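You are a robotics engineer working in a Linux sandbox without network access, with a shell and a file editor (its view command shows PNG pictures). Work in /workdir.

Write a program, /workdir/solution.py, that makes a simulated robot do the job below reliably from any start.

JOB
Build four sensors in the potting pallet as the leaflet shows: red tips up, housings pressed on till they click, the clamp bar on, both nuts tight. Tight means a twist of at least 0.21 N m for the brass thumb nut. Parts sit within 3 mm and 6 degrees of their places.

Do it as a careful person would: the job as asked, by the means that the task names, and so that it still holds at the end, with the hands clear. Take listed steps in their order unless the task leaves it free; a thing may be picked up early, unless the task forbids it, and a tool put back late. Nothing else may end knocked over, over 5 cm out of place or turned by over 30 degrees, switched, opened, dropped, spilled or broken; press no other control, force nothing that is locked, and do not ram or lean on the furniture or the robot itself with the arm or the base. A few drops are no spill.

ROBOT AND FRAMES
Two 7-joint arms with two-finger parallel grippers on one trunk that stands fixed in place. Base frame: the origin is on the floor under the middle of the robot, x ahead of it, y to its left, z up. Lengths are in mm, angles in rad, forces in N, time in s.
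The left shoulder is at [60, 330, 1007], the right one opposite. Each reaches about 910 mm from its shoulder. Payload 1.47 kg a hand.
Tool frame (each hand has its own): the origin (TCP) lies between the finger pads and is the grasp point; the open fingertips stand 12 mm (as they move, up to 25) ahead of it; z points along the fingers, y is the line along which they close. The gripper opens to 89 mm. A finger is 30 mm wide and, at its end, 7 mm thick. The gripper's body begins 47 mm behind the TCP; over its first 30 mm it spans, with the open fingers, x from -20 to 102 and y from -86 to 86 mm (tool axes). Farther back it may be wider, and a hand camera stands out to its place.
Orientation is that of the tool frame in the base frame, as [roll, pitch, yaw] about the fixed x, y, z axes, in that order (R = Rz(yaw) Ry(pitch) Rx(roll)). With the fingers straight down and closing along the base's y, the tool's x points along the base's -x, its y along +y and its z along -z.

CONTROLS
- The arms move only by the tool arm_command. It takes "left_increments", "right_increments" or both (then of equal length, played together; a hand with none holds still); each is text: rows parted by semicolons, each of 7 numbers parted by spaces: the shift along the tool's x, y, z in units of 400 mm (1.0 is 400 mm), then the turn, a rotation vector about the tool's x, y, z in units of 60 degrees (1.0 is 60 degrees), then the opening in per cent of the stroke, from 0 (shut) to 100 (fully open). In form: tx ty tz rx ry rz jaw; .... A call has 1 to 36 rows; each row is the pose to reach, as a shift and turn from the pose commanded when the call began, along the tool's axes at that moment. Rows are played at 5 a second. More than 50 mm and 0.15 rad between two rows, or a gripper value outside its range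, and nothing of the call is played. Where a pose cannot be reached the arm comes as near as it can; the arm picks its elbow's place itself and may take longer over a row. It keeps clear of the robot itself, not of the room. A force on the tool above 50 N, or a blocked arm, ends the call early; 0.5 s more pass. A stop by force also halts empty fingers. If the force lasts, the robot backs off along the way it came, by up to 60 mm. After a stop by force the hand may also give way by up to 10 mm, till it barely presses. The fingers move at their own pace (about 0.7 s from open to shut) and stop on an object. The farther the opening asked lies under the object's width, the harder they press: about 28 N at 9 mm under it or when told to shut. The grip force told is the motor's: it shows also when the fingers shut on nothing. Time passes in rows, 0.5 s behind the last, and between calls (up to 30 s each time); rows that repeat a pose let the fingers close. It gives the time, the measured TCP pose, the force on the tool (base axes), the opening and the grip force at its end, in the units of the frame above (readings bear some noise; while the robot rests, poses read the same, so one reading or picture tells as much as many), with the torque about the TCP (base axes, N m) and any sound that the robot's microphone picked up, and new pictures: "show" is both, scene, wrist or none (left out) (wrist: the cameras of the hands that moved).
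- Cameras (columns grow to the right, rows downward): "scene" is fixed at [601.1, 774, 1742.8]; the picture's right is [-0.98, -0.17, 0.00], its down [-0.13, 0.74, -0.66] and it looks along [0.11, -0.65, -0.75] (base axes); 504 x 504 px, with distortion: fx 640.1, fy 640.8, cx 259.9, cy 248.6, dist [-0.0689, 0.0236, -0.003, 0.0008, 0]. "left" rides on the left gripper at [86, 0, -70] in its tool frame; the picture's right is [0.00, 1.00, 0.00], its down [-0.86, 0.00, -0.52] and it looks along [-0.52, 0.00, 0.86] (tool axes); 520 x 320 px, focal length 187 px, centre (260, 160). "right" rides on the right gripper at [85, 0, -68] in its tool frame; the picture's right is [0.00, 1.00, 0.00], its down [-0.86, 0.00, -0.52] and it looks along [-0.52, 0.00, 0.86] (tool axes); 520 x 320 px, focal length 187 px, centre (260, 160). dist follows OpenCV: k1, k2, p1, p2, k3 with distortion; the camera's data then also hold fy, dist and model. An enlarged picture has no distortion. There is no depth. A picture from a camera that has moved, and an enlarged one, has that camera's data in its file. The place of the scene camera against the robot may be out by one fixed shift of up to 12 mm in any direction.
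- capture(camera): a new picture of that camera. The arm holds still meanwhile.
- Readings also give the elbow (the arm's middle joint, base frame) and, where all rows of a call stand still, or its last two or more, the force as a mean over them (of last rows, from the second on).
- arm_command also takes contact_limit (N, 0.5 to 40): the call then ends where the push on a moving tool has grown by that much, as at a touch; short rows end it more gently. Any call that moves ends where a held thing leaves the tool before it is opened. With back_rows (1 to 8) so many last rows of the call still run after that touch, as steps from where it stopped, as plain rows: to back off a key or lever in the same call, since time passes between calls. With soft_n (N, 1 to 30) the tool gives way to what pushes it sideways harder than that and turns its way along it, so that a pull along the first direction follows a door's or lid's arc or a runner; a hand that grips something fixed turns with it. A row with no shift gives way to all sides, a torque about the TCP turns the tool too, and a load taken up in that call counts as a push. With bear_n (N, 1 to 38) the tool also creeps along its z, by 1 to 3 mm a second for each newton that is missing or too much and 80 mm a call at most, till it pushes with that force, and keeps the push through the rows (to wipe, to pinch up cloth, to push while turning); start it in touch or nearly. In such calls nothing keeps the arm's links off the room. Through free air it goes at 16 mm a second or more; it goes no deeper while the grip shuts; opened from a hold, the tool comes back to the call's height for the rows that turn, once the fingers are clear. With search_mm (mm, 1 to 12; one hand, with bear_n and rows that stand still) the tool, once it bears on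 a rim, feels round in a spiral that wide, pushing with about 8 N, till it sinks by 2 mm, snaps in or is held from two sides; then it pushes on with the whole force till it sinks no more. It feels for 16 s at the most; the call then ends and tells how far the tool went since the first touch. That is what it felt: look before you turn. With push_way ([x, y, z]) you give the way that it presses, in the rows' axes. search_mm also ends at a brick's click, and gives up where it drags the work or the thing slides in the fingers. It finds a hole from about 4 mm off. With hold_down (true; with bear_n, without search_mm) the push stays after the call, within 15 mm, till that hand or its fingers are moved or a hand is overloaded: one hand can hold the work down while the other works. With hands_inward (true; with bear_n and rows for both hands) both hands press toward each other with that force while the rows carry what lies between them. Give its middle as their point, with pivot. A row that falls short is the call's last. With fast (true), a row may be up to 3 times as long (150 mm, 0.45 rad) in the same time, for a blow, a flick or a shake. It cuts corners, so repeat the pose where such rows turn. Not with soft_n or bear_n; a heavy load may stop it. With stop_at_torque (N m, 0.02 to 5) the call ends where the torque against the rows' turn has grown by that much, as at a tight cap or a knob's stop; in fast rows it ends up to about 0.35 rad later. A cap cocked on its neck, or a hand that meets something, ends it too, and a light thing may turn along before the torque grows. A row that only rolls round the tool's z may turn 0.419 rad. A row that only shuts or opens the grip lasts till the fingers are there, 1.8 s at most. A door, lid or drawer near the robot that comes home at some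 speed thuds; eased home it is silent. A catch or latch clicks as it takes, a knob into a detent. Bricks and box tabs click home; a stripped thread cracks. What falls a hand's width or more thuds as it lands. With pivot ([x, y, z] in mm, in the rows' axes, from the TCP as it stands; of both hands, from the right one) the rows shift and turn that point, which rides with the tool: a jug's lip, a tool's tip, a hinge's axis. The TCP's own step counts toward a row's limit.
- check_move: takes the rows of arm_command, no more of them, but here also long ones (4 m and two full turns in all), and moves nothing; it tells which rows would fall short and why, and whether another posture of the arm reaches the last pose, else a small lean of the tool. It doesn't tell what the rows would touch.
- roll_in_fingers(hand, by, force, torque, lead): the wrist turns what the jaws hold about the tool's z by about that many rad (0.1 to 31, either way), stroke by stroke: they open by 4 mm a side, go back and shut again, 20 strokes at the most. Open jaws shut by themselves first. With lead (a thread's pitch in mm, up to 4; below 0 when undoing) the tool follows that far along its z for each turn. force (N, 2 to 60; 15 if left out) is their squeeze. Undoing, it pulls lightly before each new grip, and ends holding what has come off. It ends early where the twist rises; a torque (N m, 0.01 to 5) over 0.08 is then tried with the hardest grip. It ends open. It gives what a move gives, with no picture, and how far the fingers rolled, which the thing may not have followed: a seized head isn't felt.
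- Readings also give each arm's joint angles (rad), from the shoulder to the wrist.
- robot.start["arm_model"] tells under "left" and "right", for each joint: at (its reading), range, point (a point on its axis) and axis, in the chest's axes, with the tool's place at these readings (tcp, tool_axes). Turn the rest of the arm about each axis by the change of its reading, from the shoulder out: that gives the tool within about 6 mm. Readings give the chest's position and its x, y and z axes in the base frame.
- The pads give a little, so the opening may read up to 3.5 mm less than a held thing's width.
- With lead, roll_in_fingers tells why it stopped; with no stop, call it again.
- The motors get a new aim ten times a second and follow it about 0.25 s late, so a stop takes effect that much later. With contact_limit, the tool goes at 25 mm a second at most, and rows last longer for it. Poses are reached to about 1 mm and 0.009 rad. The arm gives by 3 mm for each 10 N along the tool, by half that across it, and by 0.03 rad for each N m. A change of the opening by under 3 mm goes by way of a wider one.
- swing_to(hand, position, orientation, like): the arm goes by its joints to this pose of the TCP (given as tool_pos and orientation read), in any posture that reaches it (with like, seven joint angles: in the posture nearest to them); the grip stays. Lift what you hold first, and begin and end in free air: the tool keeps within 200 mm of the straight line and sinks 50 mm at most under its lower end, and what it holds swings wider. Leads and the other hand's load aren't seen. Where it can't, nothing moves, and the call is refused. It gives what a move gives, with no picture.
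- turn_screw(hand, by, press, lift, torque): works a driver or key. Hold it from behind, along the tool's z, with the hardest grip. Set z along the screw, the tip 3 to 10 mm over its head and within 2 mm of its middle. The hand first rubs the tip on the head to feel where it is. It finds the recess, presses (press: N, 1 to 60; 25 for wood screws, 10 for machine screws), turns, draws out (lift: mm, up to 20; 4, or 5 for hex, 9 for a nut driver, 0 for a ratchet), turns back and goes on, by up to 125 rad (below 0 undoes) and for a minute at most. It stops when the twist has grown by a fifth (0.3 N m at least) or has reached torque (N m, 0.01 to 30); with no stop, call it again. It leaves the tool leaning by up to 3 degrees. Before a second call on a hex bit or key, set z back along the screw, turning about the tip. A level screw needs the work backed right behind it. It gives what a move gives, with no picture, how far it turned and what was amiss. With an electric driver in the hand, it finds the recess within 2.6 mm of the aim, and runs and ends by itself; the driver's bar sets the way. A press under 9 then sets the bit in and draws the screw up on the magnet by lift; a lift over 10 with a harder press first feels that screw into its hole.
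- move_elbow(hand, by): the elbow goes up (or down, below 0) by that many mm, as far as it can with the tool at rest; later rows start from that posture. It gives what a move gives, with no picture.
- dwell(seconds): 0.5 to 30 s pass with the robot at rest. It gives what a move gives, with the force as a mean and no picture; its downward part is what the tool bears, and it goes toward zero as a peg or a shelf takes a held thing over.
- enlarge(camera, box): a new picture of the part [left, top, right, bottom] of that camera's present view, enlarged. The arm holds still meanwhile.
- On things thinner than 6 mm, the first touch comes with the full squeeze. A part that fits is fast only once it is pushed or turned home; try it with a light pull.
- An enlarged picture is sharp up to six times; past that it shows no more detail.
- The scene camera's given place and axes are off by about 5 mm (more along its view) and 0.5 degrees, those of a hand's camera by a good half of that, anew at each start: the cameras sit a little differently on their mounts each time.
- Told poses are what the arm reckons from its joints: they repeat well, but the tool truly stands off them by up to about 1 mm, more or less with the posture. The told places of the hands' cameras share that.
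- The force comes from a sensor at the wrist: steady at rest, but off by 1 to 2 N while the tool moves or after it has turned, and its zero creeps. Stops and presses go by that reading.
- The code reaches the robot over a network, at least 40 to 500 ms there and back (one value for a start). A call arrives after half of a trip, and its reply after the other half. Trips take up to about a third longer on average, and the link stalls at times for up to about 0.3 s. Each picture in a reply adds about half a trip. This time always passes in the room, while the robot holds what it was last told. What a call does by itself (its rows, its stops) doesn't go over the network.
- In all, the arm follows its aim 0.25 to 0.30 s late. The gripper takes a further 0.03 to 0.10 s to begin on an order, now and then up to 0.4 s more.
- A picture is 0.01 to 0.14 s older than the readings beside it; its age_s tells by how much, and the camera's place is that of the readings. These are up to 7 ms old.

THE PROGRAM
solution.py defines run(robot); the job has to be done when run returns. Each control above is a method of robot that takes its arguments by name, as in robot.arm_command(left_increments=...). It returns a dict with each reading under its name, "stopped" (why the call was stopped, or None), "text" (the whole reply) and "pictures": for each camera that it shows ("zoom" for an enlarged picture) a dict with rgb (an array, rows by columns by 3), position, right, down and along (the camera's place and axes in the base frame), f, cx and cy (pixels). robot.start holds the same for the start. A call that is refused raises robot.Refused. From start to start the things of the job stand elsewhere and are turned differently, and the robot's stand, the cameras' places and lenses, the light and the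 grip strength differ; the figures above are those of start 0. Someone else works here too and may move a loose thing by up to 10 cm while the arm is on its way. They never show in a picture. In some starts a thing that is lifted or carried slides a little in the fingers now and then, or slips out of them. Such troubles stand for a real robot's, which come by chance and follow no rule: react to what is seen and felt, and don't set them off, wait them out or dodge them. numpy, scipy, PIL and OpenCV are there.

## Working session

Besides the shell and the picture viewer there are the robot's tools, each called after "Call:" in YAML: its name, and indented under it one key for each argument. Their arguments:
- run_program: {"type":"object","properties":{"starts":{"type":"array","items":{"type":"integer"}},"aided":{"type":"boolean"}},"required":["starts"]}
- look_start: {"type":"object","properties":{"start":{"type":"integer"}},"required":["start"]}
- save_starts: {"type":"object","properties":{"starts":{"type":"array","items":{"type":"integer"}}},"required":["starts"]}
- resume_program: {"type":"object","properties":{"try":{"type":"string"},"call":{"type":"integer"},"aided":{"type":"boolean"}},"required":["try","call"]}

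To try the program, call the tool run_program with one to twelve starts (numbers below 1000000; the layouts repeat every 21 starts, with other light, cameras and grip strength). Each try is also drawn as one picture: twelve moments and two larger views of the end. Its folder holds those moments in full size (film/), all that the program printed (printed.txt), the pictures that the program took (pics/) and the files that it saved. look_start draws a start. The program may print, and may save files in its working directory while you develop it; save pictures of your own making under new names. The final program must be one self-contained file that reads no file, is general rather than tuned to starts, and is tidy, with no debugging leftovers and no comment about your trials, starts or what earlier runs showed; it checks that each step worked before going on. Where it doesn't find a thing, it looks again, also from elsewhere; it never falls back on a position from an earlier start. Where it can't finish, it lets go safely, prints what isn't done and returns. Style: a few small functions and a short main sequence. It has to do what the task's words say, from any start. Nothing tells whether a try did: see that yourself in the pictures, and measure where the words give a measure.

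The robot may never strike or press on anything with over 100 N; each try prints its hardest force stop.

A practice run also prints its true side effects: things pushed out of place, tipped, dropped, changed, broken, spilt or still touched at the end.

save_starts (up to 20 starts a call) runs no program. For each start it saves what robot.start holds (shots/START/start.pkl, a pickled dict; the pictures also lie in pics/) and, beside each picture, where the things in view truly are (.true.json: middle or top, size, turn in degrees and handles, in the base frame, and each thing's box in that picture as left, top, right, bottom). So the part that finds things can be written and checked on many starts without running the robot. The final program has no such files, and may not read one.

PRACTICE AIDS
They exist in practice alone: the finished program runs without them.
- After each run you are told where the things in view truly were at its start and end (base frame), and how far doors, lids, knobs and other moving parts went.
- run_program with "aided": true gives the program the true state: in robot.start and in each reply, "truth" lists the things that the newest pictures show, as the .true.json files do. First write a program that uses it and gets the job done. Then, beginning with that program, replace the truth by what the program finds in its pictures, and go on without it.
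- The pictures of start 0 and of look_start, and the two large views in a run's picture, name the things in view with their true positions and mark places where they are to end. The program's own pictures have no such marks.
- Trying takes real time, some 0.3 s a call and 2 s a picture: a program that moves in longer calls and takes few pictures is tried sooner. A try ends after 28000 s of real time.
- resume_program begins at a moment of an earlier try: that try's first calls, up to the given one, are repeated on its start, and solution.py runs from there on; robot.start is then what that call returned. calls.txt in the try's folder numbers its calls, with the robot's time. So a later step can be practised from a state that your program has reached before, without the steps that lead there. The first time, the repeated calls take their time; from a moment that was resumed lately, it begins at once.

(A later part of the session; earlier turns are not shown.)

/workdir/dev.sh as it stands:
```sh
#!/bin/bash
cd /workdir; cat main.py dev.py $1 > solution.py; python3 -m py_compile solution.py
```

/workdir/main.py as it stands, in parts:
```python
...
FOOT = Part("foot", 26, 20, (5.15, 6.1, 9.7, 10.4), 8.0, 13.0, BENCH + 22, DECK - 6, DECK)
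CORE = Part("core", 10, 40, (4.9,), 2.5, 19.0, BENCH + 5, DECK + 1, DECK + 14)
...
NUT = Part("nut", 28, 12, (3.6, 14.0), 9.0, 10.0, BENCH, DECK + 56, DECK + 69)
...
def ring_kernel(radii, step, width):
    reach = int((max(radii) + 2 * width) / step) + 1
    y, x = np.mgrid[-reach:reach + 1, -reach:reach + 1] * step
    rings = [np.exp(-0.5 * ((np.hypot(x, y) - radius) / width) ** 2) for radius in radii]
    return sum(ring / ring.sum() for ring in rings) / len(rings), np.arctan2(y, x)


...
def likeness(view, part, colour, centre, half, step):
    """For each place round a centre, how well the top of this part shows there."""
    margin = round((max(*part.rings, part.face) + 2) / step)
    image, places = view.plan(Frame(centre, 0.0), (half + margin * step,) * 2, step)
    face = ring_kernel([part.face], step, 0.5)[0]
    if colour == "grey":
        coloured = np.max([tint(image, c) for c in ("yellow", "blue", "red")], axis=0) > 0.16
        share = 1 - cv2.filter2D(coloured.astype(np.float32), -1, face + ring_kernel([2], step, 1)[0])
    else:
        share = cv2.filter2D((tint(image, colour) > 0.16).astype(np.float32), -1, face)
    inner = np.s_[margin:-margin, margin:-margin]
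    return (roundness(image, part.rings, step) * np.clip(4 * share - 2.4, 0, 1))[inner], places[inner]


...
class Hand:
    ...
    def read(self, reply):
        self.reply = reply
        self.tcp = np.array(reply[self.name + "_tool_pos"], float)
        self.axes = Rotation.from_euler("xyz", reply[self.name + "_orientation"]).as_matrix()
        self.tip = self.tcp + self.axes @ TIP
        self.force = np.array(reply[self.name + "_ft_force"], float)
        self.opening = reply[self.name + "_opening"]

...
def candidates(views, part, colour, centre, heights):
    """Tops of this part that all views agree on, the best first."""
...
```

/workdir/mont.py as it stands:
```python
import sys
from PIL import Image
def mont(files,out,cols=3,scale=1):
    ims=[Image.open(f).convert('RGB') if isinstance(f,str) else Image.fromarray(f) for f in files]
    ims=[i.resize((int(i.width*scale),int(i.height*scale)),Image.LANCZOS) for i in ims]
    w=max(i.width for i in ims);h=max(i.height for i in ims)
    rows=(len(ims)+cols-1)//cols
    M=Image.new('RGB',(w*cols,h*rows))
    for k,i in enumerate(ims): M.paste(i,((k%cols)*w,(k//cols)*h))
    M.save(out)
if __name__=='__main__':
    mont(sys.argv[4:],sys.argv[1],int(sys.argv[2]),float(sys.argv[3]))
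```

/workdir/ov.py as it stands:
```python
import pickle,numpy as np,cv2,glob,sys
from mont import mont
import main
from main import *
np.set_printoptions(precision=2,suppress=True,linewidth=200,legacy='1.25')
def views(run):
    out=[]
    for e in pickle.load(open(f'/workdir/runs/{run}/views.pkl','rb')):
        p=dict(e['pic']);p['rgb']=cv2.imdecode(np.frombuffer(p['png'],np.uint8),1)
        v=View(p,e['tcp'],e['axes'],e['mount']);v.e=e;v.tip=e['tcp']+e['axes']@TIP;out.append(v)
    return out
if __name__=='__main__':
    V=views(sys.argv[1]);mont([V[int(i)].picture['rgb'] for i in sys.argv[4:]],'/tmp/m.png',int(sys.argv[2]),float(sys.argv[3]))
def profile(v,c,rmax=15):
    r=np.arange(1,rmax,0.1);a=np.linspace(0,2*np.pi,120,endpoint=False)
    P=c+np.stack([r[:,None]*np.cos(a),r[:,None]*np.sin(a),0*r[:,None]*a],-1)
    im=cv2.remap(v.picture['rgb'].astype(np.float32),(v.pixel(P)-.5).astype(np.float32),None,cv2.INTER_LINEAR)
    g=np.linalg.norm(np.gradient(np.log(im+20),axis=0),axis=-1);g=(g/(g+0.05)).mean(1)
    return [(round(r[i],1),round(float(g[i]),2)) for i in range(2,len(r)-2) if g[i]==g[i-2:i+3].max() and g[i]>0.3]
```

```bash
cd /workdir; python3 - <<'E'
s=open('main.py').read()
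s=s.replace('face + ring_kernel([2], step, 1)[0])','ring_kernel([2, part.face], step, 1)[0])')
open('main.py','w').write(s)
E
./dev.sh; python3 - <<'E'
from ov import *
import time
V=views('009_start1')
for part,c in((FOOT,'grey'),(CORE,'red'),(NUT,'yellow')):
    t=time.time();print([(round(float(s),2),p[:2].round().tolist()) for s,p in candidates(V[12:14],part,c,np.array([680,285,760.]),[part.tray+part.height])],time.time()-t)
E
```

```text
[(0.47, [781.0, 325.0]), (0.43, [755.0, 289.0]), (0.4, [705.0, 218.0]), (0.35, [730.0, 254.0]), (0.23, [745.0, 97.0]), (0.15, [683.0, 332.0])] 0.5271735191345215
[(0.6, [708.0, 323.0]), (0.59, [683.0, 288.0]), (0.57, [734.0, 359.0]), (0.53, [658.0, 253.0]), (-0.0, [490.0, 95.0]), (0.0, [490.0, 95.0])] 0.40725231170654297
[(0.7, [641.0, 135.0]), (0.06, [646.0, 142.0]), (0.01, [637.0, 143.0]), (0.0, [490.0, 95.0]), (0.0, [490.0, 95.0]), (0.0, [490.0, 95.0])] 0.4631991386413574
```

Call:
run_program:
  starts: [1]

```text
start 1: the program ran to its end; ended at 689 s after 430 calls; force stops 0; side effects: none; picture: runs/010_start1/film.png
truly, at the start (base frame, mm): potting pallet middle [753.0, 17.0, 784.0], turned -88.0 degrees; sensor foot middle [782.0, 325.0, 772.0], turned -126.0 degrees; red-tipped core middle [735.0, 359.0, 765.0], turned -126.0 degrees; yellow coil middle [630.0, -221.0, 759.0], turned -121.0 degrees; sensor foot middle [756.0, 290.0, 772.0], turned -126.0 degrees; red-tipped core middle [709.0, 324.0, 765.0], turned -126.0 degrees; blue coil middle [652.0, -183.0, 759.0], turned -121.0 degrees; sensor foot middle [731.0, 254.0, 772.0], turned -126.0 degrees; red-tipped core middle [684.0, 288.0, 765.0], turned -126.0 degrees; blue coil middle [584.0, -296.0, 759.0], turned -121.0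 degrees; sensor foot middle [705.0, 218.0, 772.0], turned -126.0 degrees; red-tipped core middle [658.0, 252.0, 765.0], turned -126.0 degrees; yellow coil middle [607.0, -258.0, 759.0], turned -121.0 degrees; clamp bar middle [872.0, -49.0, 756.0], turned -93.0 degrees; yellow sensor housing middle [634.0, -326.0, 773.0], turned -121.0 degrees; blue sensor housing middle [657.0, -288.0, 773.0], turned -121.0 degrees
truly, at the end (base frame, mm): potting pallet middle [751.0, 18.0, 784.0], turned -87.0 degrees; sensor foot middle [755.0, -47.0, 764.0], turned -133.0 degrees; red-tipped core middle [750.0, 41.0, 782.0], turned -139.0 degrees; yellow coil middle [755.0, -48.0, 785.0], turned -142.0 degrees; sensor foot middle [763.0, 319.0, 772.0], turned -135.0 degrees; red-tipped core middle [850.0, -69.0, 745.0], turned 145.0 degrees; blue coil middle [753.0, -3.0, 765.0], turned -120.0 degrees; sensor foot middle [748.0, 85.0, 764.0], turned -109.0 degrees; red-tipped core middle [753.0, -3.0, 774.0], turned -134.0 degrees; blue coil middle [750.0, 41.0, 785.0], turned -112.0 degrees; sensor foot middle [750.0, 41.0, 764.0], turned -127.0 degrees; red-tipped core middle [913.0, 78.0, 745.0], turned -2.0 degrees; yellow coil middle [747.0, 86.0, 785.0], turned -119.0 degrees; clamp bar middle [872.0, -49.0, 756.0], turned -93.0 degrees; yellow sensor housing middle [748.0, 85.0, 794.0], turned -114.0 degrees; blue sensor housing middle [753.0, -2.0, 784.0], turned -112.0 degrees
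```

```bash
cd /workdir; R=$(ls -dt runs/*/ | head -1); echo $R; grep -vE "candidates|gripped True|\] pallet" $R/log.txt | cut -c1-150 | head -120; grep candidates $R/log.txt | tail -8 | awk 'NR%2==1' | cut -c1-250
```

```text
runs/010_start1/
[21 t34 v5] calibrated right [8, 8, 8, 8, 8] [ 1.6  -0.84 -0.63  0.24 -0.03  0.2   1.4   1.56  0.53 -0.54] 0.12
[41 t61 v11] calibrated left [8, 8, 8, 8, 8] [-0.37 -1.36 -2.25 -0.14 -0.23  0.46 -1.04  2.22  0.2  -0.53] 0.10
[53 t78 v14] pick foot grey 0.35 [781.99 325.51 782.  ] [0.74 1.28 0.  ]
[63 t94 v16] in hand foot 0.61 [-0.11  0.18 -1.  ] 26.10
[65 t98 v16] lowered True [-0.25 -0.29 -0.51] [ 0.1  0.4 -0.2]
[66 t99 v16] inserted [ 0.38 -0.66 -0.58] 0.42 [-0.9  0.9  5.4]
[74 t111 v17] pick foot grey 0.40 [756.71 289.7  782.  ] [0.96 1.26 0.  ]
[77 t115 v17] gripped False 0.00 [-0.14 -0.11 -0.63] [-0.3  0.6  0.3]
[84 t126 v19] in hand foot 0.07 [-5.19  7.56 -6.  ] 0.00
[86 t130 v19] lowered True [-0.28 -0.04 -6.39] [ 0.  -0.3  0. ]
[87 t131 v19] inserted [ 0.12  0.46 -9.89] -3.89 [-0.4  1.   2.8]
[95 t143 v20] pick foot grey 0.51 [704.94 218.45 782.  ] [1.13 0.92 0.  ]
[105 t158 v22] in hand foot 0.61 [0.44 0.03 0.  ] 26.10
[107 t162 v22] lowered True [-0.01  0.18  0.19] [-0.8 -0.7  1. ]
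[108 t163 v22] inserted [0.27 0.08 0.11] 0.11 [-3.7  0.4  7.3]
[116 t174 v23] pick foot grey 0.43 [730.53 254.23 782.  ] [0.87 1.27 0.  ]
[126 t190 v25] in hand foot 0.67 [-0.16  0.13 -1.  ] 26.10
[128 t194 v25] lowered True [ 0.15  0.02 -0.6 ] [0.9 0.  0.6]
[129 t195 v25] inserted [ 0.33 -0.06 -0.78] 0.22 [-2.7  1.1  7.2]
[137 t207 v26] pick core red 0.62 [709.24 323.57 785.  ] [ 0.33  0.9  -0.  ]
[147 t223 v28] in hand core 0.00 [-11.   -10.88  -9.  ] 10.10
[149 t228 v28] lowered True [ 1.01 -0.18 -1.95] [-0.9  1.1  7.5]
[150 t230 v28] inserted [ 3.32 -0.31 -2.29] 6.71 [ 0.8  1.1 11.1]
[158 t241 v29] pick core red 0.61 [683.25 287.83 785.  ] [-0.02  0.01 -0.  ]
[168 t256 v31] in hand core 0.27 [-0.04 -0.79 -7.  ] 10.10
[170 t261 v31] lowered True [ 0.12 -0.4  -7.09] [-0.2  0.2  0. ]
[171 t262 v31] inserted [  0.02  -0.4  -11.49] -4.49 [-0.2  0.6  0.2]
[179 t273 v32] pick core red 0.61 [734.87 359.07 785.  ] [ 0.37  1.02 -0.  ]
[189 t289 v34] in hand core 0.55 [-0.06 -0.28 -2.  ] 10.10
[191 t294 v34] lowered True [-0.05 -0.27 -1.  ] [-1.1  0.   1.5]
[192 t295 v34] inserted [ 0.21 -0.47 -1.09] 0.91 [-4.   1.3  7.8]
[200 t307 v35] pick core red 0.61 [657.94 252.07 785.  ] [ 0.41 -0.11 -0.  ]
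[210 t322 v37] in hand core -0.00 [-10.94 -10.93  -9.  ] 10.10
[212 t327 v37] lowered False [ 1.25 -0.52 -2.15] [-0.4  0.   0.8]
[213 t328 v37] inserted [ 3.56  0.35 -2.5 ] 6.50 [-0.1  1.   5.5]
[229 t350 v40] pick coil yellow 0.71 [ 606.69 -258.11  770.  ] [ 0.15  0.36 -0.  ]
[239 t365 v42] in hand coil 0.64 [-0.34  0.19  1.  ] 18.70
[241 t372 v42] lowered True [-0.16 -0.21  1.26] [-0.3  0.1  0.1]
[242 t374 v42] inserted [0.83 0.55 1.11] 0.11 [-1.8 -0.9  5.8]
[250 t385 v43] pick coil blue 0.66 [ 583.87 -295.69  770.  ] [0.05 0.52 0.  ]
[260 t401 v45] in hand coil 0.63 [0.18 0.37 1.  ] 18.70
[262 t408 v45] lowered True [0.05 0.3  1.07] [0.4 0.1 0.1]
[263 t409 v45] inserted [0.83 0.39 1.02] 0.02 [-0.7 -0.3  5.6]
[271 t421 v46] pick coil blue 0.67 [ 651.57 -182.73  770.  ] [-0.04  0.56 -0.  ]
[281 t436 v48] in hand coil 0.62 [0.31 0.38 1.  ] 18.30
[283 t442 v48] lowered True [ 0.16 -0.04  1.47] [0.2 0.3 0. ]
[284 t444 v48] inserted [ 0.16  0.06 -3.73] -4.73 [0.2 0.1 0.1]
[292 t455 v49] pick coil yellow 0.71 [ 629.28 -220.22  770.  ] [ 0.1   0.77 -0.  ]
[302 t470 v51] in hand coil 0.65 [0.24 0.31 1.  ] 18.30
[304 t477 v51] lowered True [ 0.18 -0.08  0.77] [-0.1  0.1 -0.6]
[305 t478 v51] inserted [0.98 0.23 0.82] -0.18 [-1.7 -0.8  4.8]
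[313 t489 v52] pick housing yellow 0.41 [ 634.17 -325.85  799.  ] [-0.79 -1.62  0.  ]
[323 t505 v54] in hand housing 0.61 [-0.81  0.16 -6.  ] 26.10
[325 t513 v54] lowered True [ 0.23  0.34 -4.8 ] [ 0.2 -0.3  1.9]
[326 t514 v54]   >> arm_command heard: snap
[326 t514 v54] inserted [-0.07  0.34 -5.8 ] 0.20 [-1.9 -2.   6.3]
[327 t516 v54] press 8 [-2.5 -2.2  5.6] [748.35  84.76 789.12]
[328 t517 v54] press 12 [-2.6 -1.7  8. ] [748.31  84.87 789.05]
[329 t519 v54] press 16 [-2.9 -2.5 12.2] [748.56  84.9  789.01]
[330 t520 v54] press 20 [-2.4 -1.6 16.3] [748.67  85.01 788.88]
[331 t522 v54] press 24 [-3.  -1.4 19.4] [749.14  85.31 788.35]
[332 t523 v54] press 28 [ 2.   1.2 13.9] [749.01  85.11 778.44]
[333 t525 v54] press 32 [ 2.1  0.7 15.9] [749.84  85.54 769.05]
[334 t527 v54] press 36 [ 0.3 -1.3 23. ] [751.73  86.13 764.34]
[335 t530 v54] pressed [  4.28   1.87 -29.98]
[343 t541 v55] pick housing blue 0.39 [ 679.04 -249.98  799.  ] [-0.13  1.66 -0.  ]
[353 t557 v57] in hand housing 0.57 [-1.04 -0.06 -8.  ] 25.70
[355 t564 v57]   >> arm_command heard: snap
[355 t564 v57] lowered True [ 0.63  0.36 -6.49] [ 0.  -0.3  2.8]
[356 t566 v57] inserted [ 0.64  0.46 -6.66] 1.34 [-1.4 -1.2  7.6]
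[357 t567 v57] press 8 [-3.9 -2.3  5.8] [751.79  41.25 790.34]
[358 t569 v57] press 12 [-1.9 -1.7  8.5] [751.58  41.19 790.2 ]
[359 t570 v57] press 16 [-2.6 -1.8 11.9] [751.53  41.27 789.84]
[360 t572 v57] press 20 [-3.2 -2.3 16.2] [752.28  41.63 789.82]
[361 t573 v57] press 24 [-3.1 -2.1 19.5] [752.39  41.45 789.36]
[362 t574 v57] press 28 [ 0.2  0.1 19.9] [752.34  41.54 785.61]
[363 t576 v57] press 32 [ 0.4 -0.2 20.1] [752.75  41.69 778.31]
[364 t578 v57] press 36 [ 0.6 -0.4 20.3] [753.34  41.91 768.41]
[365 t580 v57] pressed [  2.88   1.22 -28.2 ]
[373 t592 v58] pick housing blue 0.40 [ 656.68 -288.15  799.  ] [-0.04  0.16 -0.  ]
[383 t608 v60] in hand housing 0.58 [-0.22  0.33 -5.  ] 26.10
[385 t615 v60] lowered True [-0.26 -0.05 -4.79] [-0.2  0.8  0.4]
[386 t616 v60] inserted [ 0.13 -0.01 -9.89] -4.89 [0.1 0.4 0.3]
[387 t618 v60] press 8 [-0.3 -0.2  1.4] [752.64  -3.5  780.12]
[388 t620 v60] press 12 [-3.3 -1.9  7.8] [752.37  -3.01 779.03]
[389 t621 v60] press 16 [-5.2 -2.6 13.3] [752.42  -3.11 778.88]
[390 t622 v60] press 20 [-2.9 -1.1 15.9] [752.18  -3.44 778.74]
[391 t624 v60] press 24 [-2.8 -1.2 19. ] [752.13  -3.57 778.68]
[392 t625 v60] press 28 [-3.  -1.6 24.2] [753.1   -3.39 777.96]
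[393 t627 v60] press 32 [-1.5 -2.2 27. ] [754.18  -3.03 777.02]
[394 t628 v60] press 36 [ 0.3 -0.7 24.8] [753.28  -3.03 769.72]
[395 t630 v60] pressed [  0.59   0.72 -23.79]
[403 t642 v61] pick housing yellow 0.40 [ 701.58 -212.83  799.  ] [-0.1   2.24  0.  ]
[413 t657 v63] in hand housing 0.58 [ 0.12  0.38 -6.  ] 25.70
[415 t665 v63] lowered True [-0.18  0.22 -5.19] [ 0.2 -0.3  1.3]
[416 t666 v63]   >> arm_command heard: snap
[416 t666 v63] inserted [ 0.07  0.02 -6.48] -0.48 [-2.4 -1.4  6.8]
[417 t668 v63] press 8 [-2.5 -0.8  4.7] [754.97 -47.51 788.45]
[418 t669 v63] press 12 [-2.1 -0.6  9.9] [755.07 -47.48 788.3 ]
[419 t670 v63] press 16 [-2.7 -0.5 12.7] [755.2  -47.51 788.23]
[420 t672 v63] press 20 [-2.4 -0.8 17.4] [755.79 -47.17 788.41]
[421 t673 v63] press 24 [-2.5 -1.4 20. ] [756.15 -47.19 788.05]
[422 t675 v63] press 28 [ 0.1 -0.3 18.9] [755.96 -47.24 782.45]
[423 t676 v63] press 32 [ 1.   0.1 20.6] [756.9  -47.32 776.29]
[424 t678 v63] press 36 [ 1.  -0.4 20.5] [756.94 -47.46 766.88]
[425 t680 v63] pressed [  2.78   0.26 -27.58]
[225 t344 v39] candidates coil yellow [(0.7, [607.0, -258.0]), (0.7, [629.0, -221.0]), (0.3, [704.0, -206.0]), (0.27, [627.0, -329.0]), (0.16, [705.0, -215.0]), (0.16, [634.0, -323.0])]
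[267 t416 v45] candidates coil blue [(0.71, [584.0, -296.0]), (0.7, [652.0, -183.0]), (0.26, [677.0, -247.0]), (0.23, [652.0, -287.0]), (0.07, [681.0, -257.0]), (0.04, [661.0, -291.0])]
[309 t484 v51] candidates housing yellow [(0.39, [635.0, -324.0]), (0.36, [702.0, -215.0]), (0.0, [490.0, -475.0]), (0.0, [490.0, -475.0]), (0.0, [490.0, -475.0]), (0.0, [490.0, -475.0])]
[369 t587 v57] candidates housing blue [(0.47, [679.0, -252.0]), (0.45, [657.0, -288.0]), (0.0, [490.0, -475.0]), (0.0, [490.0, -475.0]), (0.0, [490.0, -475.0]), (0.0, [490.0, -475.0])]
```

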